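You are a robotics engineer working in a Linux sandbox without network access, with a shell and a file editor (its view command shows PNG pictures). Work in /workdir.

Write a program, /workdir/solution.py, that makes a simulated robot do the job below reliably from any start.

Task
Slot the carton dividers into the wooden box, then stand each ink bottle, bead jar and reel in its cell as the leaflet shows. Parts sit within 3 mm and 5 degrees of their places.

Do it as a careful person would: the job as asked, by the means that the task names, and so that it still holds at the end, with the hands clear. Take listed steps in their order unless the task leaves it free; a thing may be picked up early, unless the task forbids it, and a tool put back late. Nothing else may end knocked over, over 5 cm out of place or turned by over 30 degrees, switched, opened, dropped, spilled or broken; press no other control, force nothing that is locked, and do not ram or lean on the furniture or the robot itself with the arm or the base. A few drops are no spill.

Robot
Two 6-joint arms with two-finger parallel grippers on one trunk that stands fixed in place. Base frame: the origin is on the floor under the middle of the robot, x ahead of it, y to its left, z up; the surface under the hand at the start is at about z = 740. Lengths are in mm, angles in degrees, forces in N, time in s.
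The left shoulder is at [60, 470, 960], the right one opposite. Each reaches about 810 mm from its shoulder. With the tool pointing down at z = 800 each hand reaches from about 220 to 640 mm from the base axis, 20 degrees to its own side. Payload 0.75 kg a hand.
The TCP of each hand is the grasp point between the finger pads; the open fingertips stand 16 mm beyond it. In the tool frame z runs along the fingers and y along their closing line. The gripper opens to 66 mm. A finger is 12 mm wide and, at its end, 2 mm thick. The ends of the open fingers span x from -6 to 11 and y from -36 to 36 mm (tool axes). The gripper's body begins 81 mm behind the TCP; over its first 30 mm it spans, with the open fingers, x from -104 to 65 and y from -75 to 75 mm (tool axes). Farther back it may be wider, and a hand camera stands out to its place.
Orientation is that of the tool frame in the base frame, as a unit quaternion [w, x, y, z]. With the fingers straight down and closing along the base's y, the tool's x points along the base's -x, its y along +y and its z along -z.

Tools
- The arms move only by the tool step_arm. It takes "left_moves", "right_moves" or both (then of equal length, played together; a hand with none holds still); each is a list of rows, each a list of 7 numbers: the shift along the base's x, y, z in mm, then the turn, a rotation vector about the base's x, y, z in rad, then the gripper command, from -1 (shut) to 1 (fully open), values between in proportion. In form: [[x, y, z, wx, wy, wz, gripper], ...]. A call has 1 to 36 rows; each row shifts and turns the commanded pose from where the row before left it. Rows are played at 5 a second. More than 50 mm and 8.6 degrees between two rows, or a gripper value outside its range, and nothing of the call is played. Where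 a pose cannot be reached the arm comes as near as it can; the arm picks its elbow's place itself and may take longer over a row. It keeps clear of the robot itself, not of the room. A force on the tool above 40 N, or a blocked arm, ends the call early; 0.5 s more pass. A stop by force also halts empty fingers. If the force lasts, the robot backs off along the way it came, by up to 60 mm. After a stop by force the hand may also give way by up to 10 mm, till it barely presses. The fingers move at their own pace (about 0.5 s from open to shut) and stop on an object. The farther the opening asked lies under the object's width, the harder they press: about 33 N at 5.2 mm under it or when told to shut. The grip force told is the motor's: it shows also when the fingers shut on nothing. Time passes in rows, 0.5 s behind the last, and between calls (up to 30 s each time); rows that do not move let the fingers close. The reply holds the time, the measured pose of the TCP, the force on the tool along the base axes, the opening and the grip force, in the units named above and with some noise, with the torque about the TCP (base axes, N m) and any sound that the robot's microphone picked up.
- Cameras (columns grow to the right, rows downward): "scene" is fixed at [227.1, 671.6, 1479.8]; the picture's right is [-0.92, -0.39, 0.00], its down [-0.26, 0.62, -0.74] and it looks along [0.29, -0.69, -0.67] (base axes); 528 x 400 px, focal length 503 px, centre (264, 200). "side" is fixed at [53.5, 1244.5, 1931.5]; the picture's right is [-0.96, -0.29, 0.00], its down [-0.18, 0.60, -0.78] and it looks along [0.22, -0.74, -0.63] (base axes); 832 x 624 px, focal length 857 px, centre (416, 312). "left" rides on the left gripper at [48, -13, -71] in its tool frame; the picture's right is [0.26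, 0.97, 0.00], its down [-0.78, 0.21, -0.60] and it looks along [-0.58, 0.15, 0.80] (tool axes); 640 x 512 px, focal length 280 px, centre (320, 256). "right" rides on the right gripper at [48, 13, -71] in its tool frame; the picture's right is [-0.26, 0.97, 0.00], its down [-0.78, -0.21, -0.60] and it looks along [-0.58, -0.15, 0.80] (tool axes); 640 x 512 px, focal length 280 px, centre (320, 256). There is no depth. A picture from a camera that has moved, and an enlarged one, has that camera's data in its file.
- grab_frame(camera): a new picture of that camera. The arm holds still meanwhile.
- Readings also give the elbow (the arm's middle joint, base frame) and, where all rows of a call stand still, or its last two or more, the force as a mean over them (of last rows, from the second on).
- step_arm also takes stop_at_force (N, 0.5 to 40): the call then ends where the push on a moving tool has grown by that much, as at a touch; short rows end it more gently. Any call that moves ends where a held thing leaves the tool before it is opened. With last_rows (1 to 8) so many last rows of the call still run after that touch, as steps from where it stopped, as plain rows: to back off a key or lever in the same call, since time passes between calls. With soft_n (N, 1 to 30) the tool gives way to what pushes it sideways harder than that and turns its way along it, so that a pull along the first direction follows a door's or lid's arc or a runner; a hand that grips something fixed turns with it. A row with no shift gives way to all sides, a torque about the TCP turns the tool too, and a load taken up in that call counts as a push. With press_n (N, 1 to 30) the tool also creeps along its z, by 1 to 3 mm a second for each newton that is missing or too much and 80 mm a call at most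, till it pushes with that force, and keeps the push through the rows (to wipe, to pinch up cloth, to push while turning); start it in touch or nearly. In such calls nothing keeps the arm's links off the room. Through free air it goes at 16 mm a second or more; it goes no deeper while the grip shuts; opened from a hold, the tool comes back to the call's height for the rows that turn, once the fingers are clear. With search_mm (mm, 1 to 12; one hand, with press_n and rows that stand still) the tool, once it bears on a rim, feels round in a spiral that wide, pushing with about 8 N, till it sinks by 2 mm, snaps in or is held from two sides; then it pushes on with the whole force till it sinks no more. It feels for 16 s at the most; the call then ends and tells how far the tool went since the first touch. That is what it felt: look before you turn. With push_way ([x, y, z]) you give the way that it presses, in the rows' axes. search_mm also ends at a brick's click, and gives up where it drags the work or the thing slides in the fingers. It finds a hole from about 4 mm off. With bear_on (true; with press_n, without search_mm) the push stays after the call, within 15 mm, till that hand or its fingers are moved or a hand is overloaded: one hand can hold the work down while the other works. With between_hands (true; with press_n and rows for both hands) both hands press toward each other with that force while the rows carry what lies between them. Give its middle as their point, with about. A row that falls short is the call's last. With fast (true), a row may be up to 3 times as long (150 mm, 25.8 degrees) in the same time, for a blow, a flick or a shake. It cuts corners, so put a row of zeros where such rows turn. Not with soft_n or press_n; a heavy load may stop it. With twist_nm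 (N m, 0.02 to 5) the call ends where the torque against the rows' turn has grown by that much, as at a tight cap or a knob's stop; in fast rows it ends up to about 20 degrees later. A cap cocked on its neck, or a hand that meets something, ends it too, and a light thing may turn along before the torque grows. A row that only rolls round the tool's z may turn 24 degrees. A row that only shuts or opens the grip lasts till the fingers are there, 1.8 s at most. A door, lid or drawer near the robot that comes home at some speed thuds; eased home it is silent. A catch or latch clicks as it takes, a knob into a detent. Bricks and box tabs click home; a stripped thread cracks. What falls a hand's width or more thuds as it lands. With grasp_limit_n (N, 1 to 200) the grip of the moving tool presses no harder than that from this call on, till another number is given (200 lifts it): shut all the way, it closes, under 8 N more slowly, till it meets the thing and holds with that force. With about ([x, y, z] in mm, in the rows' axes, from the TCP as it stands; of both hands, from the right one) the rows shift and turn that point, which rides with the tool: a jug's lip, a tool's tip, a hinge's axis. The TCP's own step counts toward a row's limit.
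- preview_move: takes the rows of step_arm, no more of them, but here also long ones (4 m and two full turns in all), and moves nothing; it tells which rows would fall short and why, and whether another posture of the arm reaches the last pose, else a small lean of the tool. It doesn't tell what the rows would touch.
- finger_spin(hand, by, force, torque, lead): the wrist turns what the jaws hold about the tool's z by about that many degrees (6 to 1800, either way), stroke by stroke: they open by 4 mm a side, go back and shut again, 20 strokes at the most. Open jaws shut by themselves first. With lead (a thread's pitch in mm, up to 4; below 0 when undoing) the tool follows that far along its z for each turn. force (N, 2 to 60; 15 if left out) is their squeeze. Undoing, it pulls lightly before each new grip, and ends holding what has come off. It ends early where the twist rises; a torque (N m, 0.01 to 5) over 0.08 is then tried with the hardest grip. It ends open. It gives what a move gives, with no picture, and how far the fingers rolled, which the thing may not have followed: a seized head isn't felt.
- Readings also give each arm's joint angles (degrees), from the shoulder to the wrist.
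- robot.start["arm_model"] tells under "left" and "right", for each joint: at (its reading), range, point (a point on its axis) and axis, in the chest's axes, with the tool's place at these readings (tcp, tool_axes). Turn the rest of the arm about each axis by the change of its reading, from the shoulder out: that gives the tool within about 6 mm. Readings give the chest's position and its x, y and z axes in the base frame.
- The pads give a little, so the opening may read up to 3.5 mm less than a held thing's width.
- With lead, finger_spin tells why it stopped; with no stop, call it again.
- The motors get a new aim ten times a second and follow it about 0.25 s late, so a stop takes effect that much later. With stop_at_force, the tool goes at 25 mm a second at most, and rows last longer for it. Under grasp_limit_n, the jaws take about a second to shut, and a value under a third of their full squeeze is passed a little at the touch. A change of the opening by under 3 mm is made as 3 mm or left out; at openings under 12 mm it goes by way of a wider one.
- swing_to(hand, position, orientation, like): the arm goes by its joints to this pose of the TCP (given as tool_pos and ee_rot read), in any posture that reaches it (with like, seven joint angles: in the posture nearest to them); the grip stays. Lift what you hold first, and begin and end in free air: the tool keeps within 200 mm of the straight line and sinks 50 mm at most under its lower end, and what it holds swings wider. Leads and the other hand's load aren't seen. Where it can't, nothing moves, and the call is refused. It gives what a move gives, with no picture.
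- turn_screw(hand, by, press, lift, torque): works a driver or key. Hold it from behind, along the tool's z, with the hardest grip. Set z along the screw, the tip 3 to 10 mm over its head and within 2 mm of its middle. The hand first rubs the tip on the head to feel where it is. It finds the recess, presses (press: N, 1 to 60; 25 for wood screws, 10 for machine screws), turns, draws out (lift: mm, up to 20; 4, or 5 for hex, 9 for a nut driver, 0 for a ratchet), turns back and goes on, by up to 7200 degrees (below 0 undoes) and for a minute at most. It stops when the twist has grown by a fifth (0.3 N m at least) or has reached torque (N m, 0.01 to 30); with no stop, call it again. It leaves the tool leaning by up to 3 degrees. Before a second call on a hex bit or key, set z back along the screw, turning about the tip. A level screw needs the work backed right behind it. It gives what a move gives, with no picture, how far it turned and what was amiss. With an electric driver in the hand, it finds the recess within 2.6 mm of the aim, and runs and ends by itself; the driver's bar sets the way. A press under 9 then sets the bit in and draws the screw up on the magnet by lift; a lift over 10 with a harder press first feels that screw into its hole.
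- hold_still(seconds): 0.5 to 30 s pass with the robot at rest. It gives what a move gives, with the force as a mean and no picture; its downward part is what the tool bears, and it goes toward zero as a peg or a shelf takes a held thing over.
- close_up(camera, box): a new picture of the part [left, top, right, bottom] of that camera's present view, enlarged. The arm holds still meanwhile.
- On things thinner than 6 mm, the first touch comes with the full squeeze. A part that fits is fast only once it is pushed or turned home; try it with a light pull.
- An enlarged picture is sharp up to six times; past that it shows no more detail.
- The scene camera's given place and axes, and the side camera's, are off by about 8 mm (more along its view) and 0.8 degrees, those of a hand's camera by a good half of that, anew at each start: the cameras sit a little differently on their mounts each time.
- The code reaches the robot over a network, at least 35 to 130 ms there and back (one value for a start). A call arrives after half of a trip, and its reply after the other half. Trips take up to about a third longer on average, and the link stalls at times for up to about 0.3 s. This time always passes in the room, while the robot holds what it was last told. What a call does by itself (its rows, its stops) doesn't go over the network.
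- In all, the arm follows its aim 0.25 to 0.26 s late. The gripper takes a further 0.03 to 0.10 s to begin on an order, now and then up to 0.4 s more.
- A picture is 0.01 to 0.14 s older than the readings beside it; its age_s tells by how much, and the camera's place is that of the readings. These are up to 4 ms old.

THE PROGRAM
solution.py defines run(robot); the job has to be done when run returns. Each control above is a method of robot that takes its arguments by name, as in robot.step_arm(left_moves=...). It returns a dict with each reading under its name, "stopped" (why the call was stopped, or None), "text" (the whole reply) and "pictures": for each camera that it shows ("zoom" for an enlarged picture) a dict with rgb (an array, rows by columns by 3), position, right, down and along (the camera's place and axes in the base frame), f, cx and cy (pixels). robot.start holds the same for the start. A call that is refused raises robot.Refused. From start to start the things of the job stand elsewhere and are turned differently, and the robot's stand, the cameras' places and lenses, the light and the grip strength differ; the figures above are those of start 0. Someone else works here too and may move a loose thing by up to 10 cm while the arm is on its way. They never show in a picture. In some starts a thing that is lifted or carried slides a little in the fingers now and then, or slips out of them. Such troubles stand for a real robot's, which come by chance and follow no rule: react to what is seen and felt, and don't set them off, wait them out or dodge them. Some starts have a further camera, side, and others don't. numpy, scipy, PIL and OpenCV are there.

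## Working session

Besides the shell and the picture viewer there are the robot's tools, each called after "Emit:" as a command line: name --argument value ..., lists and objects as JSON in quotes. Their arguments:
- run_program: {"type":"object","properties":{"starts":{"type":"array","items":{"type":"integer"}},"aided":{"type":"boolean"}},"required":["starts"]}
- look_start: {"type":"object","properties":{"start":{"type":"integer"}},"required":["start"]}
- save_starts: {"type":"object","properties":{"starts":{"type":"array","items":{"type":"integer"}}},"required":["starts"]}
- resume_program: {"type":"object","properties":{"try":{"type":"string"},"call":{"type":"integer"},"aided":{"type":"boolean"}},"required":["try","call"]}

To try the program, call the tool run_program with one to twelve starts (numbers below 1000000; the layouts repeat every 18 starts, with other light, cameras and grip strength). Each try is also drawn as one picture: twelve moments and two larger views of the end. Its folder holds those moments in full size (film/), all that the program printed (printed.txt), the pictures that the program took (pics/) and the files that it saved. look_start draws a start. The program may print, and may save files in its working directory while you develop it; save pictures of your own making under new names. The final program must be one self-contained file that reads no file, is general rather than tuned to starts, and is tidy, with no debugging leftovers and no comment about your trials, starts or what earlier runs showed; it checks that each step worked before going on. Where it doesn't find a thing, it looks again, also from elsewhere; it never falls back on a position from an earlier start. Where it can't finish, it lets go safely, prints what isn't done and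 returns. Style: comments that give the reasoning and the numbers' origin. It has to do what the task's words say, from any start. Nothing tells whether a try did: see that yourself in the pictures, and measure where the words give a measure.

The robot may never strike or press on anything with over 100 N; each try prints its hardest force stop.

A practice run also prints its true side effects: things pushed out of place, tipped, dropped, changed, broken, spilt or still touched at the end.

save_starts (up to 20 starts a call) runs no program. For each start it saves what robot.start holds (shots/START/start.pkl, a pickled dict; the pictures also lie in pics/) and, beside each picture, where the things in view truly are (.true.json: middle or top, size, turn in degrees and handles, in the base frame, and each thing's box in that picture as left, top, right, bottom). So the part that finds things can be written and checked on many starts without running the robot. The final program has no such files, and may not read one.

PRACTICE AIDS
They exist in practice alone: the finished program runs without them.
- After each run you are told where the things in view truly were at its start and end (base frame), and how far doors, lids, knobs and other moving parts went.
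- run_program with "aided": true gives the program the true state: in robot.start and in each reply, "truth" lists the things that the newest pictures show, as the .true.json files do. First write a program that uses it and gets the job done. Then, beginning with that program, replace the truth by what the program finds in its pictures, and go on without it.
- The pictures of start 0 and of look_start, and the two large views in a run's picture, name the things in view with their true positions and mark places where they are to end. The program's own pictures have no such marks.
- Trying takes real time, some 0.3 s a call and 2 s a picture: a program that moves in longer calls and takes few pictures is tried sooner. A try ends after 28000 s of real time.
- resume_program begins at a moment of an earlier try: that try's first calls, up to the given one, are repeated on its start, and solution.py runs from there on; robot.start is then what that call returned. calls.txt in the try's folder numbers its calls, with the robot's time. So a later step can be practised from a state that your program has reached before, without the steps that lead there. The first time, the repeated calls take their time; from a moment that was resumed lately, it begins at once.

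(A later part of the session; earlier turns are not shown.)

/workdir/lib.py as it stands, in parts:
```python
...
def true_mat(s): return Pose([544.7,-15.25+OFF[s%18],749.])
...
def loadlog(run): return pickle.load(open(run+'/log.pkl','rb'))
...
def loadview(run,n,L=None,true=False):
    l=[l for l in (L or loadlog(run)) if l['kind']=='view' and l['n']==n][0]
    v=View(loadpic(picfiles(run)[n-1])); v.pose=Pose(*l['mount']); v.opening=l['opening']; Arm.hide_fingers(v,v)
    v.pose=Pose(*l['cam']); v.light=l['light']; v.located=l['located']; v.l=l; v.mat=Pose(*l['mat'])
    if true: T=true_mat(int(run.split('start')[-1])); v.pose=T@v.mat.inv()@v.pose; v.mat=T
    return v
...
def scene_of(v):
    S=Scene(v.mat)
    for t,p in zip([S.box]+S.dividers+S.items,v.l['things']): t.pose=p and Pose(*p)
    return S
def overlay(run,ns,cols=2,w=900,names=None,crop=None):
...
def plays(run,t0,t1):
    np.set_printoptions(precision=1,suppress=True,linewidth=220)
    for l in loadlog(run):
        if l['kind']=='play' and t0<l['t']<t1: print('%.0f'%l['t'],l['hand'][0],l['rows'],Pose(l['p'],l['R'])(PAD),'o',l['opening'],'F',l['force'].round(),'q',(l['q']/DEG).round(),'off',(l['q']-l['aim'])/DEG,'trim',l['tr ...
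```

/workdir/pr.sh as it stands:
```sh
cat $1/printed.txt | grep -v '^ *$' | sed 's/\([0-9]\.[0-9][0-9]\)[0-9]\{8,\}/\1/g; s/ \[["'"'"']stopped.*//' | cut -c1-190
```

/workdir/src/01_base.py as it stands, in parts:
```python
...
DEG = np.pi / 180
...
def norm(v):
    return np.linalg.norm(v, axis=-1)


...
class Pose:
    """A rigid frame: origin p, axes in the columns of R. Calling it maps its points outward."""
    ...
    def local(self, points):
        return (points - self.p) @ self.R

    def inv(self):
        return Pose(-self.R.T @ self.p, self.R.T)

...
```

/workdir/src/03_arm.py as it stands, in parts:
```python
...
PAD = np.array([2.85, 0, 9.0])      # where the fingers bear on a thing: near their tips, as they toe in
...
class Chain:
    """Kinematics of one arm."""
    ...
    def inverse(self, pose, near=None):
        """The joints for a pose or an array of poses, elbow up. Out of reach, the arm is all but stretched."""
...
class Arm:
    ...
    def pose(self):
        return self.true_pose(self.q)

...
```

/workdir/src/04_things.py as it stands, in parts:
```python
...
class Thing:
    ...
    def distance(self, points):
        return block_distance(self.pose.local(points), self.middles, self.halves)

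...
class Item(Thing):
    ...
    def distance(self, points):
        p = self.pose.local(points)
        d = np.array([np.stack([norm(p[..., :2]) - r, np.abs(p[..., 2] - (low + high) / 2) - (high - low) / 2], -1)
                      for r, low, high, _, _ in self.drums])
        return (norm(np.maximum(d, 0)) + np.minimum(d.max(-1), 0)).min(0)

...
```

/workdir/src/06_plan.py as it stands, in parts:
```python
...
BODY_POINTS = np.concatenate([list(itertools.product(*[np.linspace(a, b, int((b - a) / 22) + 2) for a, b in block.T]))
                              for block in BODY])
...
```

Emit:
run_program --starts '[54,55,39,40,42,46,49,50]'

```text
start 54: the program ran to its end; ended at 941 s after 682 calls; force stops 0; side effects: none; picture: runs/014_start54/film.png
truly, at the start (base frame, mm): long divider middle [565.0, 245.0, 760.0], turned -90.0 degrees; long divider middle [605.0, 245.0, 760.0], turned -90.0 degrees; short divider middle [445.0, 245.0, 760.0], turned -90.0 degrees; short divider middle [485.0, 245.0, 760.0], turned -90.0 degrees; short divider middle [525.0, 245.0, 760.0], turned -90.0 degrees; red ink bottle middle [661.0, -35.0, 778.0], turned 47.0 degrees; yellow ink bottle middle [328.0, -10.0, 769.0], turned 44.0 degrees; green ink bottle middle [623.0, -328.0, 778.0], turned 136.0 degrees; blue ink bottle middle [507.0, -339.0, 778.0], turned 79.0 degrees; pink bead jar middle [408.0, -285.0, 772.0], turned 169.0 degrees; teal bead jar middle [681.0, 141.0, 772.0], turned -166.0 degrees; purple bead jar middle [651.0, -133.0, 772.0], turned 159.0 degrees; orange bead jar middle [635.0, 84.0, 772.0], turned 15.0 degrees; white thread reel middle [648.0, -197.0, 775.0], turned 157.0 degrees; brown thread reel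 middle [532.0, -235.0, 775.0], turned 127.0 degrees; grey thread reel middle [685.0, -364.0, 775.0], turned -20.0 degrees
truly, at the end (base frame, mm): long divider middle [500.0, -15.0, 765.0], turned -90.0 degrees; long divider middle [545.0, -16.0, 765.0], turned -90.0 degrees; short divider middle [523.0, 29.0, 765.0], turned 0.0 degrees; short divider middle [522.0, -15.0, 765.0], turned 0.0 degrees; short divider middle [521.0, -61.0, 765.0], turned 180.0 degrees; red ink bottle middle [566.0, 52.0, 783.0], turned 71.0 degrees; yellow ink bottle middle [567.0, 7.0, 783.0], turned 157.0 degrees; green ink bottle middle [567.0, -37.0, 783.0], turned 140.0 degrees; blue ink bottle middle [566.0, -83.0, 783.0], turned 67.0 degrees; pink bead jar middle [521.0, 52.0, 777.0], turned 109.0 degrees; teal bead jar middle [523.0, 7.0, 777.0], turned 145.0 degrees; purple bead jar middle [523.0, -37.0, 777.0], turned -159.0 degrees; orange bead jar middle [521.0, -83.0, 777.0], turned 3.0 degrees; white thread reel middle [477.0, 52.0, 780.0], turned -144.0 degrees; brown thread reel middle [478.0, 8.0, 780.0], turned 97.0 degrees; grey thread reel middle [477.0, -37.0, 780.0], turned -15.0 degrees
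                                                                                                                                                                                                                                                                                                                                                                                                                                                                                                                                                                                                                                                                                                                                                                                                                                                                                                                                                                                                                                                                                                                                                                                                                                                                                                                                                                                                                                                                                                                                                                                                                                                                                                                                                                                                                                                                                                                                                                                                                                                                                                                                                                                                                                                                                                                                                                                                                                                                                                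                                                                           
All parts are in place.

start 55: the program ran to its end; ended at 980 s after 699 calls; force stops 0; side effects: none; picture: runs/014_start55/film.png
truly, at the start (base frame, mm): long divider middle [565.0, 295.0, 760.0], turned -90.0 degrees; long divider middle [605.0, 295.0, 760.0], turned -90.0 degrees; short divider middle [445.0, 295.0, 760.0], turned -90.0 degrees; short divider middle [485.0, 295.0, 760.0], turned -90.0 degrees; short divider middle [525.0, 295.0, 760.0], turned -90.0 degrees; red ink bottle middle [650.0, -119.0, 778.0], turned -6.0 degrees; yellow ink bottle middle [317.0, 88.0, 769.0], turned 128.0 degrees; green ink bottle middle [684.0, -220.0, 778.0], turned 99.0 degrees; blue ink bottle middle [747.0, -275.0, 756.0], turned 89.0 degrees; pink bead jar middle [428.0, -206.0, 772.0], turned 17.0 degrees; teal bead jar middle [636.0, 75.0, 772.0], turned 101.0 degrees; purple bead jar middle [524.0, -183.0, 772.0], turned 24.0 degrees; orange bead jar middle [580.0, -125.0, 772.0], turned -90.0 degrees; white thread reel middle [637.0, -33.0, 775.0], turned -70.0 degrees; brown thread reel middle [656.0, 25.0, 775.0], turned -101.0 degrees; grey thread reel middle [522.0, -281.0, 775.0], turned 74.0 degrees
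truly, at the end (base frame, mm): long divider middle [548.0, 34.0, 765.0], turned -91.0 degrees; long divider middle [503.0, 35.0, 765.0], turned -91.0 degrees; short divider middle [526.0, 80.0, 765.0], turned 179.0 degrees; short divider middle [525.0, 34.0, 765.0], turned -1.0 degrees; short divider middle [525.0, -10.0, 765.0], turned 0.0 degrees; red ink bottle middle [572.0, 102.0, 783.0], turned -167.0 degrees; yellow ink bottle middle [572.0, 57.0, 783.0], turned 27.0 degrees; green ink bottle middle [570.0, 11.0, 783.0], turned 88.0 degrees; blue ink bottle middle [571.0, -34.0, 783.0], turned 170.0 degrees; pink bead jar middle [527.0, 102.0, 777.0], turned 132.0 degrees; teal bead jar middle [526.0, 57.0, 777.0], turned 150.0 degrees; purple bead jar middle [525.0, 13.0, 777.0], turned -35.0 degrees; orange bead jar middle [526.0, -33.0, 777.0], turned -29.0 degrees; white thread reel middle [482.0, 104.0, 780.0], turned -51.0 degrees; brown thread reel middle [481.0, 58.0, 780.0], turned -21.0 degrees; grey thread reel middle [481.0, 13.0, 780.0], turned 45.0 degrees
                                                                                                                                                                                                                                                                                                                                                                                                                                                                                                                                                                                                                                                                                                                                                                                                                                                                                                                                                                                                                                                                                                                                                                                                                                                                                                                                                     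                                                                                                                                                                                                                                                                                                                                                                                                                                                                                                                                                                                                                                                                                                                                                                                                                                                                                                                                                                                                                                                                                                                                                                                                                      
All parts are in place.

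start 39: the program ran to its end; ended at 1072 s after 766 calls; force stops 0; side effects: none; picture: runs/014_start39/film.png
truly, at the start (base frame, mm): long divider middle [565.0, 245.0, 760.0], turned -90.0 degrees; long divider middle [605.0, 245.0, 760.0], turned -90.0 degrees; short divider middle [445.0, 245.0, 760.0], turned -90.0 degrees; short divider middle [485.0, 245.0, 760.0], turned -90.0 degrees; short divider middle [525.0, 245.0, 760.0], turned -90.0 degrees; red ink bottle middle [634.0, -244.0, 778.0], turned -15.0 degrees; yellow ink bottle middle [351.0, -138.0, 756.0], turned 87.0 degrees; green ink bottle middle [569.0, -440.0, 756.0], turned -180.0 degrees; blue ink bottle middle [509.0, -365.0, 778.0], turned -109.0 degrees; pink bead jar middle [343.0, -285.0, 757.0], turned 92.0 degrees; teal bead jar middle [672.0, -145.0, 772.0], turned 135.0 degrees; purple bead jar middle [510.0, -237.0, 772.0], turned -90.0 degrees; orange bead jar middle [658.0, 116.0, 772.0], turned 60.0 degrees; white thread reel middle [659.0, -78.0, 775.0], turned 58.0 degrees; brown thread reel middle [510.0, -175.0, 775.0], turned -90.0 degrees; grey thread reel middle [654.0, -366.0, 775.0], turned 155.0 degrees
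truly, at the end (base frame, mm): long divider middle [547.0, -13.0, 765.0], turned -90.0 degrees; long divider middle [502.0, -13.0, 765.0], turned -90.0 degrees; short divider middle [525.0, 31.0, 765.0], turned 0.0 degrees; short divider middle [525.0, -59.0, 765.0], turned 0.0 degrees; short divider middle [525.0, -13.0, 765.0], turned 0.0 degrees; red ink bottle middle [570.0, 55.0, 783.0], turned -58.0 degrees; yellow ink bottle middle [570.0, 8.0, 783.0], turned 27.0 degrees; green ink bottle middle [569.0, -37.0, 783.0], turned 2.0 degrees; blue ink bottle middle [572.0, -81.0, 783.0], turned -145.0 degrees; pink bead jar middle [523.0, 55.0, 777.0], turned 94.0 degrees; teal bead jar middle [524.0, 9.0, 777.0], turned 105.0 degrees; purple bead jar middle [525.0, -36.0, 777.0], turned -114.0 degrees; orange bead jar middle [525.0, -82.0, 777.0], turned 48.0 degrees; white thread reel middle [480.0, 53.0, 780.0], turned 82.0 degrees; brown thread reel middle [480.0, 9.0, 780.0], turned -60.0 degrees; grey thread reel middle [479.0, -36.0, 780.0], turned -163.0 degrees
                                                                                                                                                                                                                                                                                                                                                                                                                                                                                                                                                                                                                                                                                                                                                                                                                                                                                                                                                                                                                                                                                                                                                                                                                                                                                                                                                         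                                                                                                                                                                                                                                                                                                                                                                                                                                                                                                                                                                                                                                                                                                                                                                                                                                                                                                                                                                                                                                                                                                                                                                                                                  
All parts are in place.

start 40: the program ran to its end; ended at 1101 s after 876 calls; force stops 0; side effects: none; picture: runs/014_start40/film.png
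truly, at the start (base frame, mm): long divider middle [565.0, 245.0, 760.0], turned -90.0 degrees; long divider middle [605.0, 245.0, 760.0], turned -90.0 degrees; short divider middle [445.0, 245.0, 760.0], turned -90.0 degrees; short divider middle [485.0, 245.0, 760.0], turned -90.0 degrees; short divider middle [525.0, 245.0, 760.0], turned -90.0 degrees; red ink bottle middle [633.0, -76.0, 778.0], turned 160.0 degrees; yellow ink bottle middle [292.0, -79.0, 769.0], turned -37.0 degrees; green ink bottle middle [739.0, -353.0, 756.0], turned -89.0 degrees; blue ink bottle middle [604.0, -272.0, 778.0], turned -47.0 degrees; pink bead jar middle [480.0, -291.0, 772.0], turned 178.0 degrees; teal bead jar middle [647.0, 46.0, 772.0], turned 143.0 degrees; purple bead jar middle [510.0, -237.0, 772.0], turned -90.0 degrees; orange bead jar middle [673.0, -176.0, 772.0], turned -121.0 degrees; white thread reel middle [662.0, -242.0, 775.0], turned -122.0 degrees; brown thread reel middle [546.0, -183.0, 775.0], turned 92.0 degrees; grey thread reel middle [530.0, -360.0, 775.0], turned -162.0 degrees
truly, at the end (base frame, mm): long divider middle [500.0, -13.0, 765.0], turned -90.0 degrees; long divider middle [545.0, -13.0, 765.0], turned -90.0 degrees; short divider middle [523.0, 32.0, 765.0], turned 0.0 degrees; short divider middle [522.0, -13.0, 765.0], turned -180.0 degrees; short divider middle [523.0, -58.0, 765.0], turned 0.0 degrees; red ink bottle middle [568.0, 55.0, 783.0], turned 159.0 degrees; yellow ink bottle middle [568.0, 11.0, 783.0], turned 64.0 degrees; green ink bottle middle [568.0, -36.0, 783.0], turned 92.0 degrees; blue ink bottle middle [568.0, -82.0, 783.0], turned -61.0 degrees; pink bead jar middle [522.0, 55.0, 777.0], turned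 -21.0 degrees; teal bead jar middle [522.0, 9.0, 777.0], turned 172.0 degrees; purple bead jar middle [524.0, -35.0, 777.0], turned -103.0 degrees; orange bead jar middle [522.0, -80.0, 777.0], turned -89.0 degrees; white thread reel middle [477.0, 54.0, 780.0], turned -62.0 degrees; brown thread reel middle [477.0, 10.0, 780.0], turned 115.0 degrees; grey thread reel middle [478.0, -36.0, 780.0], turned -115.0 degrees
                                                                                                                                                                                                                                                                                                                                                                                                                                                                                                                                                                                                                                                                                                                                                                                                                                                                                                                                                                                                                                                                                                                                                                                                                                                                                                                                                                                                                                                                                                                                                                                                                                                                                                                                                                                                                                                                                                                                                                                                                                                        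                                                                                                                                                                                                                                                                                                                                                                                                                                                                                                                   
All parts are in place.

start 42: the program ran to its end; ended at 945 s after 707 calls; force stops 0; side effects: none; picture: runs/014_start42/film.png
truly, at the start (base frame, mm): long divider middle [565.0, 245.0, 760.0], turned -90.0 degrees; long divider middle [605.0, 245.0, 760.0], turned -90.0 degrees; short divider middle [445.0, 245.0, 760.0], turned -90.0 degrees; short divider middle [485.0, 245.0, 760.0], turned -90.0 degrees; short divider middle [525.0, 245.0, 760.0], turned -90.0 degrees; red ink bottle middle [650.0, -60.0, 778.0], turned 122.0 degrees; yellow ink bottle middle [335.0, -30.0, 769.0], turned 140.0 degrees; green ink bottle middle [748.0, -309.0, 756.0], turned -88.0 degrees; blue ink bottle middle [599.0, -261.0, 778.0], turned 74.0 degrees; pink bead jar middle [377.0, -255.0, 763.0], turned -98.0 degrees; teal bead jar middle [637.0, -143.0, 772.0], turned 43.0 degrees; purple bead jar middle [510.0, -237.0, 772.0], turned -90.0 degrees; orange bead jar middle [580.0, -175.0, 772.0], turned -90.0 degrees; white thread reel middle [650.0, -237.0, 775.0], turned -90.0 degrees; brown thread reel middle [664.0, 20.0, 775.0], turned 148.0 degrees; grey thread reel middle [676.0, -377.0, 775.0], turned 178.0 degrees
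truly, at the end (base frame, mm): long divider middle [500.0, -12.0, 765.0], turned -90.0 degrees; long divider middle [546.0, -13.0, 765.0], turned -90.0 degrees; short divider middle [523.0, 33.0, 765.0], turned -1.0 degrees; short divider middle [523.0, -12.0, 765.0], turned 180.0 degrees; short divider middle [523.0, -57.0, 765.0], turned 0.0 degrees; red ink bottle middle [569.0, 55.0, 783.0], turned 153.0 degrees; yellow ink bottle middle [569.0, 11.0, 783.0], turned -117.0 degrees; green ink bottle middle [568.0, -36.0, 783.0], turned -16.0 degrees; blue ink bottle middle [568.0, -80.0, 783.0], turned 88.0 degrees; pink bead jar middle [524.0, 55.0, 777.0], turned -120.0 degrees; teal bead jar middle [523.0, 11.0, 777.0], turned 63.0 degrees; purple bead jar middle [523.0, -34.0, 777.0], turned -111.0 degrees; orange bead jar middle [523.0, -80.0, 777.0], turned -40.0 degrees; white thread reel middle [479.0, 55.0, 780.0], turned -28.0 degrees; brown thread reel middle [478.0, 11.0, 780.0], turned -169.0 degrees; grey thread reel middle [479.0, -34.0, 780.0], turned -175.0 degrees
                                                                                                                                                                                                                                                                                                                                                                                                                                                                                                                                                                                                                                                                                                                                                                                                                                                                                                                                                                                                                                                                                                                                                                                                                                                                                                                                             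                                                                                                                                                                                                                                                                                                                                                                                                                                                                                                                                                                                                                                                                                                                                                                                                                                                                                                                                                                                                                                                                                                                                                                                                                              
All parts are in place.

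start 46: the program ran to its end; ended at 1260 s after 857 calls; force stops 5, the hardest at 40 N; side effects: none; picture: runs/014_start46/film.png
truly, at the start (base frame, mm): long divider middle [565.0, 345.0, 760.0], turned -90.0 degrees; long divider middle [605.0, 345.0, 760.0], turned -90.0 degrees; short divider middle [445.0, 345.0, 760.0], turned -90.0 degrees; short divider middle [485.0, 345.0, 760.0], turned -90.0 degrees; short divider middle [525.0, 345.0, 760.0], turned -90.0 degrees; red ink bottle middle [672.0, -113.0, 778.0], turned -114.0 degrees; yellow ink bottle middle [291.0, -31.0, 769.0], turned -35.0 degrees; green ink bottle middle [574.0, -278.0, 778.0], turned -12.0 degrees; blue ink bottle middle [672.0, -293.0, 778.0], turned 19.0 degrees; pink bead jar middle [321.0, -186.0, 763.0], turned -171.0 degrees; teal bead jar middle [648.0, -51.0, 772.0], turned -6.0 degrees; purple bead jar middle [657.0, 27.0, 772.0], turned 109.0 degrees; orange bead jar middle [638.0, 182.0, 772.0], turned -51.0 degrees; white thread reel middle [667.0, 124.0, 775.0], turned -57.0 degrees; brown thread reel middle [591.0, -63.0, 775.0], turned 71.0 degrees; grey thread reel middle [553.0, -217.0, 775.0], turned -177.0 degrees
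truly, at the end (base frame, mm): long divider middle [499.0, 88.0, 765.0], turned 90.0 degrees; long divider middle [544.0, 87.0, 765.0], turned -90.0 degrees; short divider middle [522.0, 132.0, 765.0], turned 0.0 degrees; short divider middle [522.0, 88.0, 765.0], turned 0.0 degrees; short divider middle [522.0, 43.0, 765.0], turned 180.0 degrees; red ink bottle middle [567.0, 155.0, 783.0], turned -53.0 degrees; yellow ink bottle middle [567.0, 110.0, 783.0], turned 75.0 degrees; green ink bottle middle [567.0, 64.0, 783.0], turned 104.0 degrees; blue ink bottle middle [568.0, 20.0, 783.0], turned 79.0 degrees; pink bead jar middle [523.0, 155.0, 777.0], turned -163.0 degrees; teal bead jar middle [522.0, 109.0, 777.0], turned 26.0 degrees; purple bead jar middle [521.0, 66.0, 777.0], turned 112.0 degrees; orange bead jar middle [521.0, 20.0, 777.0], turned -26.0 degrees; white thread reel middle [477.0, 154.0, 780.0], turned -152.0 degrees; brown thread reel middle [477.0, 109.0, 780.0], turned 103.0 degrees; grey thread reel middle [476.0, 66.0, 780.0], turned -56.0 degrees
                                                                                                                                                                                                                                                                                                                                                                                                                                                                                                                                                                                                                                                                                                                                                                                                                                                                                                                                                                                                                                                                                                                                                                                                                                                                                                                                                     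                                                                                                                                                                                                                                                                                                                                                                                                                                                                                                                                                                                                                                                                                                                                                                                                                                                                                                                                                                                                                                                                                                                                                                                                                      
All parts are in place.

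start 49: the program ran to its end; ended at 1102 s after 774 calls; force stops 0; side effects: none; picture: runs/014_start49/film.png
truly, at the start (base frame, mm): long divider middle [565.0, 345.0, 760.0], turned -90.0 degrees; long divider middle [605.0, 345.0, 760.0], turned -90.0 degrees; short divider middle [445.0, 345.0, 760.0], turned -90.0 degrees; short divider middle [485.0, 345.0, 760.0], turned -90.0 degrees; short divider middle [525.0, 345.0, 760.0], turned -90.0 degrees; red ink bottle middle [653.0, 55.0, 778.0], turned -155.0 degrees; yellow ink bottle middle [282.0, 55.0, 769.0], turned -106.0 degrees; green ink bottle middle [634.0, -239.0, 778.0], turned -106.0 degrees; blue ink bottle middle [560.0, -152.0, 778.0], turned -165.0 degrees; pink bead jar middle [351.0, -282.0, 757.0], turned -90.0 degrees; teal bead jar middle [665.0, -38.0, 772.0], turned -40.0 degrees; purple bead jar middle [510.0, -137.0, 772.0], turned -90.0 degrees; orange bead jar middle [673.0, 200.0, 772.0], turned -32.0 degrees; white thread reel middle [650.0, -137.0, 775.0], turned -90.0 degrees; brown thread reel middle [510.0, -75.0, 775.0], turned -90.0 degrees; grey thread reel middle [593.0, -334.0, 756.0], turned -180.0 degrees
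truly, at the end (base frame, mm): long divider middle [545.0, 86.0, 765.0], turned -90.0 degrees; long divider middle [500.0, 86.0, 765.0], turned -90.0 degrees; short divider middle [522.0, 131.0, 765.0], turned 0.0 degrees; short divider middle [522.0, 86.0, 765.0], turned -179.0 degrees; short divider middle [523.0, 41.0, 765.0], turned 0.0 degrees; red ink bottle middle [566.0, 155.0, 783.0], turned -106.0 degrees; yellow ink bottle middle [567.0, 109.0, 783.0], turned 52.0 degrees; green ink bottle middle [568.0, 64.0, 783.0], turned -56.0 degrees; blue ink bottle middle [568.0, 20.0, 783.0], turned -103.0 degrees; pink bead jar middle [521.0, 154.0, 777.0], turned -2.0 degrees; teal bead jar middle [522.0, 109.0, 777.0], turned -21.0 degrees; purple bead jar middle [521.0, 63.0, 777.0], turned -45.0 degrees; orange bead jar middle [524.0, 18.0, 777.0], turned -72.0 degrees; white thread reel middle [477.0, 153.0, 780.0], turned 152.0 degrees; brown thread reel middle [478.0, 109.0, 780.0], turned -46.0 degrees; grey thread reel middle [477.0, 63.0, 780.0], turned -84.0 degrees
                                                                                                                                                                                                                                                                                                                                                                                                                                                                                                                                                                                                                                                                                                                                                                                                                                                                                                                                                                                                                                                                                                                                                                                                                                                                                                                                                  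                                                                                                                                                                                                                                                                                                                                                                                                                                                                                                                                                                                                                                                                                                                                                                                                                                                                                                                                                                                                                                                                                                                                                                                                                         
All parts are in place.

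start 50: the program ran to its end; ended at 1007 s after 721 calls; force stops 0; side effects: none; picture: runs/014_start50/film.png
truly, at the start (base frame, mm): long divider middle [565.0, 295.0, 760.0], turned -90.0 degrees; long divider middle [605.0, 295.0, 760.0], turned -90.0 degrees; short divider middle [445.0, 295.0, 760.0], turned -90.0 degrees; short divider middle [485.0, 295.0, 760.0], turned -90.0 degrees; short divider middle [525.0, 295.0, 760.0], turned -90.0 degrees; red ink bottle middle [605.0, -187.0, 778.0], turned -99.0 degrees; yellow ink bottle middle [376.0, -67.0, 769.0], turned -166.0 degrees; green ink bottle middle [527.0, -297.0, 778.0], turned 99.0 degrees; blue ink bottle middle [588.0, -271.0, 778.0], turned -158.0 degrees; pink bead jar middle [409.0, -156.0, 772.0], turned -90.0 degrees; teal bead jar middle [669.0, 30.0, 772.0], turned -124.0 degrees; purple bead jar middle [510.0, -187.0, 772.0], turned -90.0 degrees; orange bead jar middle [644.0, 91.0, 772.0], turned -112.0 degrees; white thread reel middle [566.0, -97.0, 775.0], turned 48.0 degrees; brown thread reel middle [639.0, -87.0, 775.0], turned 165.0 degrees; grey thread reel middle [734.0, -308.0, 756.0], turned 90.0 degrees
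truly, at the end (base frame, mm): long divider middle [501.0, 36.0, 765.0], turned -91.0 degrees; long divider middle [546.0, 36.0, 765.0], turned -91.0 degrees; short divider middle [525.0, 81.0, 765.0], turned -1.0 degrees; short divider middle [524.0, 36.0, 765.0], turned -1.0 degrees; short divider middle [523.0, -9.0, 765.0], turned 179.0 degrees; red ink bottle middle [569.0, 102.0, 783.0], turned 73.0 degrees; yellow ink bottle middle [568.0, 57.0, 783.0], turned -120.0 degrees; green ink bottle middle [569.0, 12.0, 783.0], turned -149.0 degrees; blue ink bottle middle [568.0, -32.0, 783.0], turned -70.0 degrees; pink bead jar middle [525.0, 103.0, 777.0], turned -116.0 degrees; teal bead jar middle [525.0, 59.0, 777.0], turned -114.0 degrees; purple bead jar middle [524.0, 14.0, 777.0], turned -121.0 degrees; orange bead jar middle [524.0, -33.0, 777.0], turned -133.0 degrees; white thread reel middle [480.0, 104.0, 780.0], turned 105.0 degrees; brown thread reel middle [480.0, 59.0, 780.0], turned 175.0 degrees; grey thread reel middle [479.0, 15.0, 780.0], turned -135.0 degrees
                                                                                                                                                                                                                                                                                                                                                                                                                                                                                                                                                                                                                                                                                                                                                                                                                                                                                                                                                                                                                                                                                                                                                                                                                                                                                                                                             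                                                                                                                                                                                                                                                                                                                                                                                                                                                                                                                                                                                                                                                                                                                                                                                                                                                                                                                                                                                                                                                                                                                                                                                                                              
All parts are in place.
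```

```bash
cd /workdir && mkdir -p keep && cp -r src keep/src_014; for r in runs/014_*; do echo "== $r"; sh pr.sh $r | grep -E 'While|!!|No way|errors|speckle|lost: \[.+\]' | cut -c1-170; done; sh pr.sh runs/014_start46 | grep -B14 -A12 '!!' | grep -v 'refit box' | head -70 | cut -c1-150
```

```text
== runs/014_start39
While bringing the long divider: the box is not where it was.
800/556 p220   speckle [0.72 nan]
1072/766 p296 errors [0.05 0.02 0.37 0.36 0.44 0.78 1.22 1.4 1.88 1.1 0.78 0.87 1.19 1.36 0.74 0.94 0.6] [-20.46 2.05 -0.21] [0.0 0.0 0.13]
== runs/014_start40
890/697 p263 errors [0.4 0.3 0.38 0.46 0.51 0.38 1.58 0.72 2.36 1.81 1.21 1.15 1.0 1.23 0.34 0.63 0.91] [-22.08 2.31 -0.22] [0.0 0.0 0.05]
942/731 p278 errors [0.5 0.79 0.15 0.24 0.16 0.34 1.56 0.59 3.01 1.97 1.05 1.16 0.99 1.08 0.43 0.51 1.12] [-22.23 2.12 -0.23] [0.0 0.0 0.07]
1034/812 p306 errors [0.44 0.38 0.47 0.55 0.45 0.4 1.65 0.81 2.06 0.94 1.26 1.19 1.04 1.17 0.47 0.6 0.59] [-22.11 2.23 -0.23] [0.0 0.0 0.08]
1101/876 p325 errors [0.46 0.31 0.19 0.49 0.49 0.43 1.75 0.78 1.67 1.07 1.23 1.25 0.99 1.22 0.43 0.63 1.01] [-22.14 2.25 -0.23] [0.0 0.0 0.05]
== runs/014_start42
945/707 p266 errors [0.22 0.44 0.51 0.46 0.37 0.68 1.12 1.13 0.71 1.02 0.69 1.1 0.87 0.82 0.36 1.01 1.78] [-21.13 2.84 -0.26] [0.0 0.0 -0.46]
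== runs/014_start46
No way to move the purple jar just now.
900/626 p240 errors [0.41 0.53 0.61 0.51 0.62 0.3 0.64 1.01 1.8 0.98 0.89 140.98 0.71 1.13 0.64 0.88 0.45] [-23.39 2.5 -0.21] [0.0 0.0 -0.23]
   !! [918.5, 633]
While bringing the purple jar: the left arm was stopped: stopped in row 5 (left hand): the force on the tool passed its limit at 40 N (the readings are from after the sto
While bringing the purple jar: the left hand does not get to its place.
While bringing the purple jar: the left hand does not get to its place.
While bringing the purple jar: the left hand does not get to its place.
   !! [1006.7, 692]
While bringing the purple jar: the left arm was stopped: stopped in row 1 (left hand): the force on the tool passed its limit at 40 N (the readings are from after the sto
   !! [1028.9, 707]
While bringing the purple jar: the left arm was stopped: stopped in row 1 (left hand): the force on the tool passed its limit at 40 N (the readings are from after the sto
1043/717 p255 errors [0.34 0.33 0.49 0.44 0.51 0.61 0.72 0.98 1.78 1.03 0.93 141.59 0.84 1.1 0.62 0.95 0.39] [-23.35 2.64 -0.21] [0.0 0.0 -0.16]
While bringing the purple jar: the left hand does not get to its place.
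While bringing the purple jar: the left hand does not get to its place.
While bringing the purple jar: the left hand does not get to its place.
   !! [1138.7, 779]
While bringing the purple jar: the left arm was stopped: stopped in row 1 (left hand): the force on the tool passed its limit at 40 N (the readings are from after the sto
   !! [1160.1, 792]
While bringing the purple jar: the left arm was stopped: stopped in row 1 (left hand): the force on the tool passed its limit at 40 N (the readings are from after the sto
1260/857 p288 errors [0.12 0.08 0.49 0.29 0.44 0.7 0.76 1.07 1.82 1.06 0.95 1.32 0.82 1.11 0.57 0.92 0.38] [-23.26 2.58 -0.21] [0.0 0.0 -0.16]
== runs/014_start49
651/479 p184   speckle [0.83 0.14]
679/495 p189   speckle [0.95 0.07]
1102/774 p288 errors [0.21 0.34 0.34 0.15 0.36 1.03 0.54 0.45 1.29 0.5 0.9 1.48 1.57 0.31 0.8 0.88 1.33] [-22.38 1.37 -0.26] [0.0 0.0 0.24]
== runs/014_start50
948/682 p263 errors [0.15 0.19 0.32 0.24 0.23 0.86 1.72 1.11 0.55 0.31 2.0 0.83 1.53 0.14 0.55 0.67 1.23] [-20.66 1.2 -0.19] [0.0 0.0 -0.7]
1006/721 p278 errors [0.17 0.25 0.42 0.33 0.3 0.77 1.69 1.29 0.46 0.38 1.28 0.86 1.49 0.23 0.54 0.73 1.32] [-20.64 1.17 -0.2] [0.0 0.0 -0.69]
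== runs/014_start54
896/642 p257 errors [0.12 0.1 0.42 0.41 0.56 1.2 2.71 1.01 0.54 1.57 0.83 1.22 0.93 0.26 1.32 0.56 0.92] [-22.41 -0.09 -0.24] [0.0 0.0 -0.34]
941/682 p272 errors [0.27 0.36 0.47 0.44 0.51 1.29 0.53 1.12 0.49 1.63 0.87 1.33 0.91 0.36 1.34 0.65 1.18] [-22.45 -0.09 -0.24] [0.0 0.0 -0.32]
== runs/014_start55
980/699 p267 errors [0.03 0.08 0.35 0.44 0.37 0.59 0.76 1.51 0.51 0.67 0.57 1.24 1.0 1.1 0.21 0.52 0.59] [-18.94 -0.21 -0.21] [0.0 0.0 -0.64]
900/626 p240   refit red bottle True [-0.57 -0.15 0.05] 0.73 113
900/626 p240   refit yellow bottle True [-0.71 0.24 0.23] 0.81 112
900/626 p240   refit green bottle True [-0.72 -0.34 0.24] 0.79 114
900/626 p240   refit blue bottle True [0.19 0.29 0.12] 0.81 109
900/626 p240   refit pink jar True [0.0 -0.14 -0.08] 1.0 69
900/626 p240   refit teal jar True [-0.04 0.01 0.28] 0.99 98
900/626 p240   refit orange jar True [-0.14 -0.03 0.38] 0.93 82
900/626 p240   refit white reel True [-0.19 -0.4 0.28] 1.0 57
900/626 p240   refit brown reel True [0.07 -0.31 0.22] 0.85 91
900/626 p240   refit grey reel True [-0.06 -0.21 0.2] 0.89 93
900/626 p240   refit black reel True [0.24 -0.07 0.08] 0.87 82
900/626 p240 errors [0.41 0.53 0.61 0.51 0.62 0.3 0.64 1.01 1.8 0.98 0.89 140.98 0.71 1.13 0.64 0.88 0.45] [-23.39 2.5 -0.21] [0.0 0.0 -0.23]
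900/626 p240 purple jar L43 x0 h43>460,237(19.0)
912/628 p241   refit purple jar True [0.35 -0.51 -0.07] 1.0 40
   !! [918.5, 633]
While bringing the purple jar: the left arm was stopped: stopped in row 5 (left hand): the force on the tool passed its limit at 40 N (the readings ar
919/634 p241 purple jar L46 x0 h43>460,237(19.0)
928/636 p242   refit purple jar True [0.12 -0.18 -0.05] 0.93 49
932/639 p243   refit purple jar True [1.17 -0.62 -0.37] 0.87 49
While bringing the purple jar: the left hand does not get to its place.
942/650 p243 purple jar L46 x0 h43>460,237(18.7)
951/652 p244   refit purple jar True [-1.03 0.48 0.25] 0.94 49
955/655 p245   refit purple jar True [-0.13 0.15 0.17] 0.95 45
While bringing the purple jar: the left hand does not get to its place.
965/666 p245 purple jar L46 x0 h43>460,237(18.9)
975/668 p246   refit purple jar True [0.8 -0.44 -0.24] 0.80 60
979/671 p247   refit purple jar True [-0.76 0.41 0.2] 0.97 45
While bringing the purple jar: the left hand does not get to its place.
990/682 p247 purple jar L46 x0 h43>460,237(18.9)
999/684 p248   refit purple jar True [0.09 0.01 -0.01] 0.98 51
1003/688 p249   refit purple jar True [-0.18 0.06 0.08] 0.95 46
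   !! [1006.7, 692]
While bringing the purple jar: the left arm was stopped: stopped in row 1 (left hand): the force on the tool passed its limit at 40 N (the readings ar
1009/694 p249 purple jar L46 x0 h43>460,237(18.9)
1018/696 p250   refit purple jar True [0.11 -0.06 -0.07] 0.93 55
1021/699 p251   refit purple jar True [-0.07 -0.06 -0.05] 0.92 38
   !! [1028.9, 707]
While bringing the purple jar: the left arm was stopped: stopped in row 1 (left hand): the force on the tool passed its limit at 40 N (the readings ar
1043/717 p255   seat 1.0 77 [[-91.5 -0.06 -0.08] [91.5 -0.02 0.75]]
1043/717 p255   seat 1.0 106 [[-91.5 -0.14 0.02] [91.5 0.1 0.63]]
1043/717 p255   seat 0.99 58 [[-69.0 0.24 0.39] [69.0 0.29 0.42]]
1043/717 p255   seat 1.0 68 [[-69.0 -0.15 0.47] [69.0 0.19 0.42]]
1043/717 p255   seat 0.98 69 [[-69.0 -0.41 0.46] [69.0 -0.27 0.3]]
1043/717 p255   refit red bottle True [-0.07 -0.3 0.15] 0.76 100
1043/717 p255   refit yellow bottle True [0.03 -0.04 0.07] 0.81 109
1043/717 p255   refit green bottle True [0.05 0.06 0.06] 0.80 112
1043/717 p255   refit blue bottle True [-0.01 -0.05 -0.02] 0.82 106
1043/717 p255   refit pink jar True [0.09 0.06 -0.06] 1.0 67
--
1056/719 p256   refit purple jar True [0.05 0.06 -0.02] 0.94 43
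1060/722 p257   refit purple jar True [1.02 -0.5 -0.1] 0.83 60
While bringing the purple jar: the left hand does not get to its place.
1070/733 p257 purple jar L46 x0 h43>460,237(18.6)
1079/735 p258   refit purple jar True [0.08 -0.02 -0.3] 0.74 53
1083/738 p259   refit purple jar True [-0.96 0.44 0.37] 0.98 42
While bringing the purple jar: the left hand does not get to its place.
1093/749 p259 purple jar L46 x0 h43>460,237(18.8)
1103/751 p260   refit purple jar True [-0.1 0.1 0.09] 0.98 60
1108/756 p261   refit purple jar True [1.27 -0.65 -0.23] 0.87 51
While bringing the purple jar: the left hand does not get to its place.
1118/767 p261 purple jar L46 x0 h43>460,237(18.6)
1128/769 p262   refit purple jar True [-0.26 0.11 -0.17] 0.73 60
1132/772 p263   refit purple jar True [-0.97 0.29 0.18] 0.92 34
   !! [1138.7, 779]
While bringing the purple jar: the left arm was stopped: stopped in row 1 (left hand): the force on the tool passed its limit at 40 N (the readings ar
1141/781 p263 purple jar L46 x0 h43>460,237(18.8)
1151/783 p264   refit purple jar True [0.02 0.17 0.18] 0.99 49
1157/789 p265   refit purple jar True [0.98 -0.47 -0.3] 0.87 48
   !! [1160.1, 792]
While bringing the purple jar: the left arm was stopped: stopped in row 1 (left hand): the force on the tool passed its limit at 40 N (the readings ar
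```

```bash
cd /workdir && sh pr.sh runs/014_start46 | grep -E 'behind|purple jar [LR]|No way' | cut -c1-100 | uniq -f2 | head -20; sh pr.sh runs/014_start46 | grep -A12 -E '^11[7-9].*purple jar L' | grep -v 'refit box' | head -14; ./py - <<'E'
from lib import *
plays('runs/014_start46',928,940)
overlay('runs/014_start46',[241,243],2,760,['purple','yellow','red'])
E
```

```text
304/215 p98 behind? red bottle 7.89 7.89
304/215 p98 behind? teal jar 7.54 10.07
304/215 p98 behind? purple jar 9.93 11.03
No way to move the purple jar just now.
900/626 p240 purple jar L43 x0 h43>460,237(19.0)
919/634 p241 purple jar L46 x0 h43>460,237(19.0)
942/650 p243 purple jar L46 x0 h43>460,237(18.7)
965/666 p245 purple jar L46 x0 h43>460,237(18.9)
1070/733 p257 purple jar L46 x0 h43>460,237(18.6)
1093/749 p259 purple jar L46 x0 h43>460,237(18.8)
1118/767 p261 purple jar L46 x0 h43>460,237(18.6)
1141/781 p263 purple jar L46 x0 h43>460,237(18.8)
1162/794 p265 purple jar L46 x0 h43>460,237(18.6)
1193/811 p268 purple jar L46 x-3 h44>(3.4)
1199/816 p271 purple jar L46 x0 h44>460,237(9.6)
1217/824 p274 purple jar L8 x0 h36>(3.3)
1193/811 p268 purple jar L46 x-3 h44>(3.4)
1199/816 p271   hold purple jar 0.59 0.89 [3.69 0.35 -0.41] [0.03 -0.35 -0.06] opening 32.1
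1199/816 p271 purple jar L46 x0 h44>460,237(9.6)
1208/818 p272   hold purple jar 1.06 1.06 [3.55 0.22 0.17] [-0.06 -0.73 0.05] opening 32.1
1210/820 p273   hold purple jar 0.97 0.97 [3.42 0.29 0.5] [0.0 -0.75 -0.03] opening 32.1
1217/824 p274   refit purple jar True [-1.21 1.52 -0.04] 0.97 35
1217/824 p274 purple jar L8 x0 h36>(3.3)
1225/826 p275   refit purple jar True [-0.37 -0.14 -0.06] 0.94 60
1228/829 p276   refit purple jar True [0.14 0.03 -0.04] 0.97 60
1228/829 p276   at grasp [0.05 -0.26 -1.41 -0.12 -0.15 0.2]
1230/830 p276   shut 34.0 32.5 33.3
1236/834 p278   hold purple jar 0.72 0.9 [2.28 -0.24 -0.87] [-0.66 -1.13 0.08] opening 32.5
1238/837 p280   hold purple jar 0.88 0.88 [1.56 0.21 -1.05] [-0.14 -0.11 0.02] opening 32.5
928 l 4 [656.5  24.8 824.3] o 66.0 F [14. -8. -4.] q [-33.  66.  34. -23.  35.  31.] off [-0.3  2.3  0.5  0.2 -0.1 -0.4] trim [ 0.1 -1.1  0.6]
930 l 3 [658.4  24.1 824.4] o 48.0 F [ 9. -6. -1.] q [-33.  66.  34. -25.  34.  33.] off [-0.3  1.7  0.7 -0.3 -0.2  0.2] trim [-0.  -0.6  0.5]
932 l 5 [661.8  22.4 813.2] o 48.0 F [-24.  14.   8.] q [-33.  67.  34. -25.  31.  34.] off [-0.1 -1.3  1.4  0.2  0.2  0. ] trim [-0.  -0.3  0.5]
933 l 1 [664.1  20.9 816.1] o 48.0 F [-18.  10.  10.] q [-33.  68.  34. -26.  31.  34.] off [-0.1 -1.9  0.7 -0.1  0.1 -0. ] trim [-0.1 -0.8  0.5]
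934 l 1 [663.9  21.2 815.6] o 48.0 F [-16.   8.  10.] q [-33.  68.  34. -26.  31.  34.] off [-0.  -2.2  0.9 -0.7 -0.1  0.8] trim [-0.1 -1.3  0.4]
934 l 1 [664.6  22.8 814.4] o 48.0 F [-15.   9.  10.] q [-33.  68.  34. -25.  31.  34.] off [-0.1 -2.2  1.1 -0.1 -0.3  0.7] trim [-0.1 -1.8  0.4]
935 l 1 [663.1  21.6 814.6] o 48.0 F [-26.  12.  11.] q [-33.  68.  34. -26.  31.  34.] off [-0.1 -2.3  1.1 -0.4 -0.2  0.5] trim [-0.1 -1.8  0.5]
936 l 1 [663.7  22.6 814.4] o 48.0 F [-20.  11.  10.] q [-33.  68.  34. -25.  31.  34.] off [-0.1 -2.2  0.8  0.1  0.3  0. ] trim [-0.1 -1.8  0.5]
937 l 1 [664.   21.8 815.5] o 48.0 F [-19.  10.  11.] q [-33.  68.  34. -26.  31.  34.] off [-0.  -2.3  1.  -0.1  0.2  0.1] trim [-0.1 -1.8  0.4]
938 l 1 [664.   21.8 815.5] o 48.0 F [-18.  11.  10.] q [-33.  68.  34. -26.  31.  34.] off [-0.  -2.3  1.  -0.3  0.1 -0. ] trim [-0.1 -1.8  0.4]
939 l 1 [664.4  21.8 815.7] o 48.0 F [-21.  12.  10.] q [-33.  68.  34. -26.  31.  34.] off [-0.1 -2.3  1.1 -0.3 -0.2  0. ] trim [-0.1 -1.8  0.4]
939 l 1 [663.7  23.1 812. ] o 48.0 F [-13.   6.   9.] q [-33.  68.  34. -26.  31.  34.] off [-0.  -2.2  1.2 -0.  -0.2  0.2] trim [-0.1 -1.8  0.5]
```

View /workdir/pics/m.png

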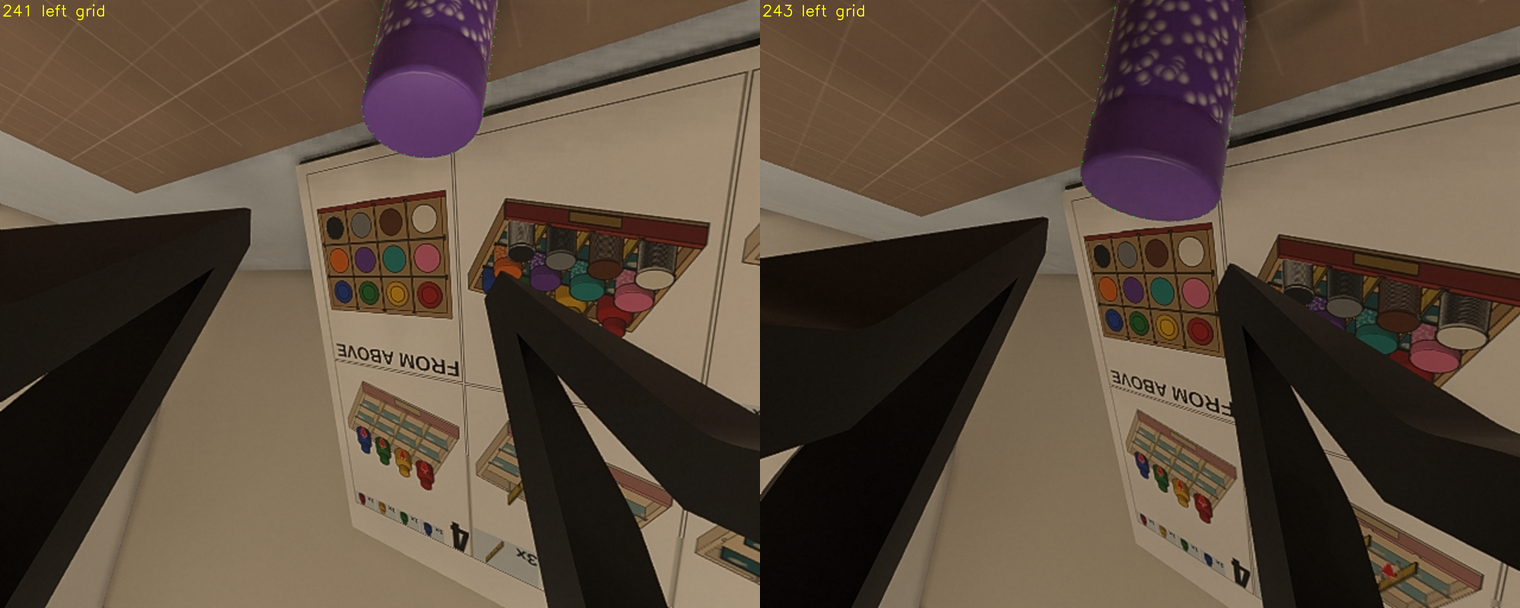

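```bash
cd /workdir && ./py - <<'E'
from lib import *
np.set_printoptions(precision=1,suppress=True,linewidth=200)
run='runs/014_start46'; L=loadlog(run); v=loadview(run,243,L); S=scene_of(v)
for l in L:
    if l['kind']=='play' and l['hand']=='left' and (935<l['t']<936 or 917<l['t']<919 or 1005<l['t']<1007 or 1170<l['t']<1186):
        T=Pose(l['p'],l['R']); print(l['t'],T(PAD),l['force'].round(),(l['q']/DEG).round(1),[(i.colour,T.local(i.pose(Z*i.height))) for i in S.items if norm(T.local(i.pose(Z*i.height))-[50,0,-90])<55], np.round(S.distance(T(BODY_POINTS)).min(),1))
E
ls runs/014_start46/film; grep -n "swing\|stop" runs/014_start46/calls.txt | head
```

```text
918.5 [664.   21.9 837.7] [-5.  3. -1.] [-34.1  66.5  30.1 -13.6  35.7  18.2] [] 30.0
935.2 [663.1  21.6 814.6] [-26.  12.  11.] [-32.6  67.5  33.9 -26.1  31.1  34.3] [('yellow', array([ 90. , -15.8, -83.4]))] 14.9
1005.5 [661.6  23.7 812.2] [-32.  19.  12.] [-32.5  67.5  34.  -26.   31.9  34.5] [('yellow', array([ 87.7, -16.8, -81.8]))] 15.9
1006.7 [662.9  23.1 816. ] [ 5. -3. -0.] [-32.5  67.4  33.6 -26.1  32.1  34.4] [('yellow', array([ 90.8, -17.2, -80.8]))] 17.5
1172.0 [660.2  23.4 833.2] [14. -8. -3.] [-32.6  65.8  33.  -24.3  35.2  32.3] [] 30.0
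1173.6 [657.   25.2 819.9] [10. -5. -0.] [-32.6  66.1  34.4 -24.3  34.2  32.2] [('yellow', array([ 92.7, -13.9, -71. ]))] 21.4
1174.4 [659.5  23.7 833.3] [-10.   7.   1.] [-32.6  65.6  33.1 -24.   35.2  32. ] [] 30.0
1175.3 [659.1  25.4 825.8] [ 1. -0.  0.] [-32.6  65.9  33.8 -23.6  34.5  31.9] [('yellow', array([ 97.3, -15.6, -68.3]))] 26.7
1176.9 [663.8  20.5 819. ] [-25.  15.   9.] [-32.6  67.3  33.5 -25.9  31.3  34.2] [('yellow', array([ 93.4, -16. , -81.9]))] 17.1
1178.0 [664.9  22.5 823.5] [-22.  13.  12.] [-32.6  67.3  32.5 -24.5  32.7  32.8] [('yellow', array([ 97.3, -17.4, -77.4]))] 22.3
1179.0 [655.8  25.4 784.7] [ 1. -1.  2.] [-32.6  68.2  37.9 -28.7  27.8  37. ] [('red', array([  88.1,   16.3, -121.3])), ('yellow', array([ 64.6, -12.9, -96.7])), ('green', array([ 41.2, -43.1, -71.4]))] -0.1
1179.8 [657.7  25.1 791.5] [-16.  10.   6.] [-32.6  67.9  37.3 -27.8  28.4  36.4] [('red', array([  93.8,   15.2, -117.9])), ('yellow', array([ 70.1, -14. , -93.3])), ('green', array([ 46.7, -44.2, -68.1]))] 1.6
1180.7 [659.2  25.8 788.1] [ 4. -1.  1.] [-32.7  68.2  37.6 -27.7  27.3  36.3] [('red', array([  90.8,   15. , -121. ])), ('yellow', array([ 67.4, -14.5, -96.5])), ('green', array([ 44.1, -45. , -71.5]))] 2.3
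1181.5 [658.2  26.4 790.6] [-14.   9.   4.] [-32.6  67.9  37.3 -27.1  28.4  35.7] [('red', array([  93.2,   14.8, -117.7])), ('yellow', array([ 69.5, -14.6, -93.3])), ('green', array([ 46. , -45. , -68.5]))] 1.6
1182.9 [659.2  25.7 793.4] [-9.  5.  5.] [-32.6  68.   36.8 -26.9  28.6  35.6] [('red', array([  95.7,   14.4, -117. ])), ('yellow', array([ 72. , -15. , -92.6])), ('green', array([ 48.5, -45.3, -67.6]))] 2.7
1185.5 [657.5  28.6 854.6] [-1. -0. -4.] [-32.5  62.8  34.3 -22.2  37.5  29.7] [] 30.0
00_0s.png
01_36s.png
02_94s.png
03_139s.png
04_201s.png
05_284s.png
06_439s.png
07_603s.png
08_782s.png
09_914s.png
10_1079s.png
11_1260s.png
1:1 1.3 s swing_to
8:8 8.7 s swing_to
634:634 919.3 s swing_to
693:693 1007.5 s swing_to
708:708 1029.7 s swing_to
780:780 1139.6 s swing_to
793:793 1161.0 s swing_to
```

```bash
cd /workdir && ./py - <<'E'
from lib import *
np.set_printoptions(precision=1,suppress=True,linewidth=200)
for run in sorted(glob.glob('runs/014_*'))+['runs/011_start2']:
    L=loadlog(run); m=Pose(*[l for l in L if l['kind']=='view'][0]['mat']); W=true_mat(int(run.split('start')[-1]))@m.inv()
    for h,y in (('left',470),('right',-470)):
        C=Chain([60,y,960]); P=[l for l in L if l['kind']=='play' and l['hand']==h and l['t']>60]
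        l=max(P,key=lambda l:l['q'][1]); 
        E=np.array([C.inverse(W@Pose(k['p'],k['R']))-k['q'] for k in P if k['q'][1]>45*DEG and k['q'][2]>30*DEG])/DEG
        print(run[-7:],h,'max shoulder',(l['q']/DEG)[:3],'off',((l['q']-l['aim'])/DEG)[1].round(1),'F',l['force'].round(),'true-read',np.median(E,0))
E
```

```text
start39 left max shoulder [-48.8  67.1  33.1] off 0.9 F [-9. 11.  2.] true-read [-0.  -0.8  1.7 -0.7 -1.9  0.1]
start39 right max shoulder [51.7 64.7 46.3] off 1.3 F [-3. -4. -0.] true-read [ 0.6 -0.3  1.  -1.2 -1.4 -3.2]
start40 left max shoulder [-55.   68.9  35.2] off 0.9 F [  7. -11.  -3.] true-read [ 0.6  0.3 -0.5 -1.3  0.8  2.3]
start40 right max shoulder [57.8 68.6 36.4] off 1.7 F [-5. -6.  3.] true-read [-0.   0.3 -0.6 -0.2  0.7 -0.7]
start42 left max shoulder [-33.9  68.7  40.6] off 1.2 F [-3.  1. -1.] true-read [-1.   0.9 -1.4  2.7  0.8  2.9]
start42 right max shoulder [15.9 68.7 34.8] off 0.8 F [-3. -1.  2.] true-read [-0.9  1.6 -3.2  1.5  3.7 -4. ]
start46 left max shoulder [-32.6  68.2  37.9] off 0.8 F [ 1. -1.  2.] true-read [-0.8  3.7 -7.   6.   5.7 -6.8]
start46 right max shoulder [50.7 67.3 37. ] off 1.3 F [ 2.  1. -1.] true-read [ 0.1  0.6 -1.1 -0.4  1.1  0.9]
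start49 left max shoulder [-33.3  65.7  40. ] off 2.2 F [-5.  3. -1.] true-read [ 0.5 -1.9  3.9 -2.7 -4.2  1.5]
start49 right max shoulder [36.2 68.8 36. ] off 1.2 F [6. 5. 0.] true-read [-0.4  0.8 -1.7  1.1  2.1  0.4]
start50 left max shoulder [-36.1  69.4  36. ] off 1.2 F [ 9. -6. -3.] true-read [-0.2  1.5 -2.6  1.9  3.   1. ]
start50 right max shoulder [20.1 64.5 48.7] off 1.3 F [-2. -1.  1.] true-read [-0.7  0.  -0.3  2.1  0.4 -7.5]
start54 left max shoulder [-47.9  67.4  33.2] off 0.4 F [-0.  3.  2.] true-read [-1.2 -1.2  2.6  1.7 -3.3  2.4]
start54 right max shoulder [37.8 66.  39.2] off 0.9 F [ 6.  5. -0.] true-read [-2.   1.2 -2.4  3.8  3.9  1.8]
start55 left max shoulder [-36.   68.9  35.5] off 1.9 F [ 2. -1.  0.] true-read [-0.6 -0.4  0.9  1.4 -1.1 -1.1]
start55 right max shoulder [21.4 67.2 43.4] off 1.7 F [-5. -2.  0.] true-read [-1.6 -0.1  0.3  4.   0.8  0.5]
_start2 left max shoulder [-32.6  69.   36.1] off 1.0 F [-5.  3.  1.] true-read [-1.4  0.4 -0.5  3.5 -0.4  2.4]
_start2 right max shoulder [ 3.5 60.5 53. ] off 1.3 F [ 4.  0. -0.] true-read [-0.3  0.4 -1.1  0.9  1.3 -1.6]
```

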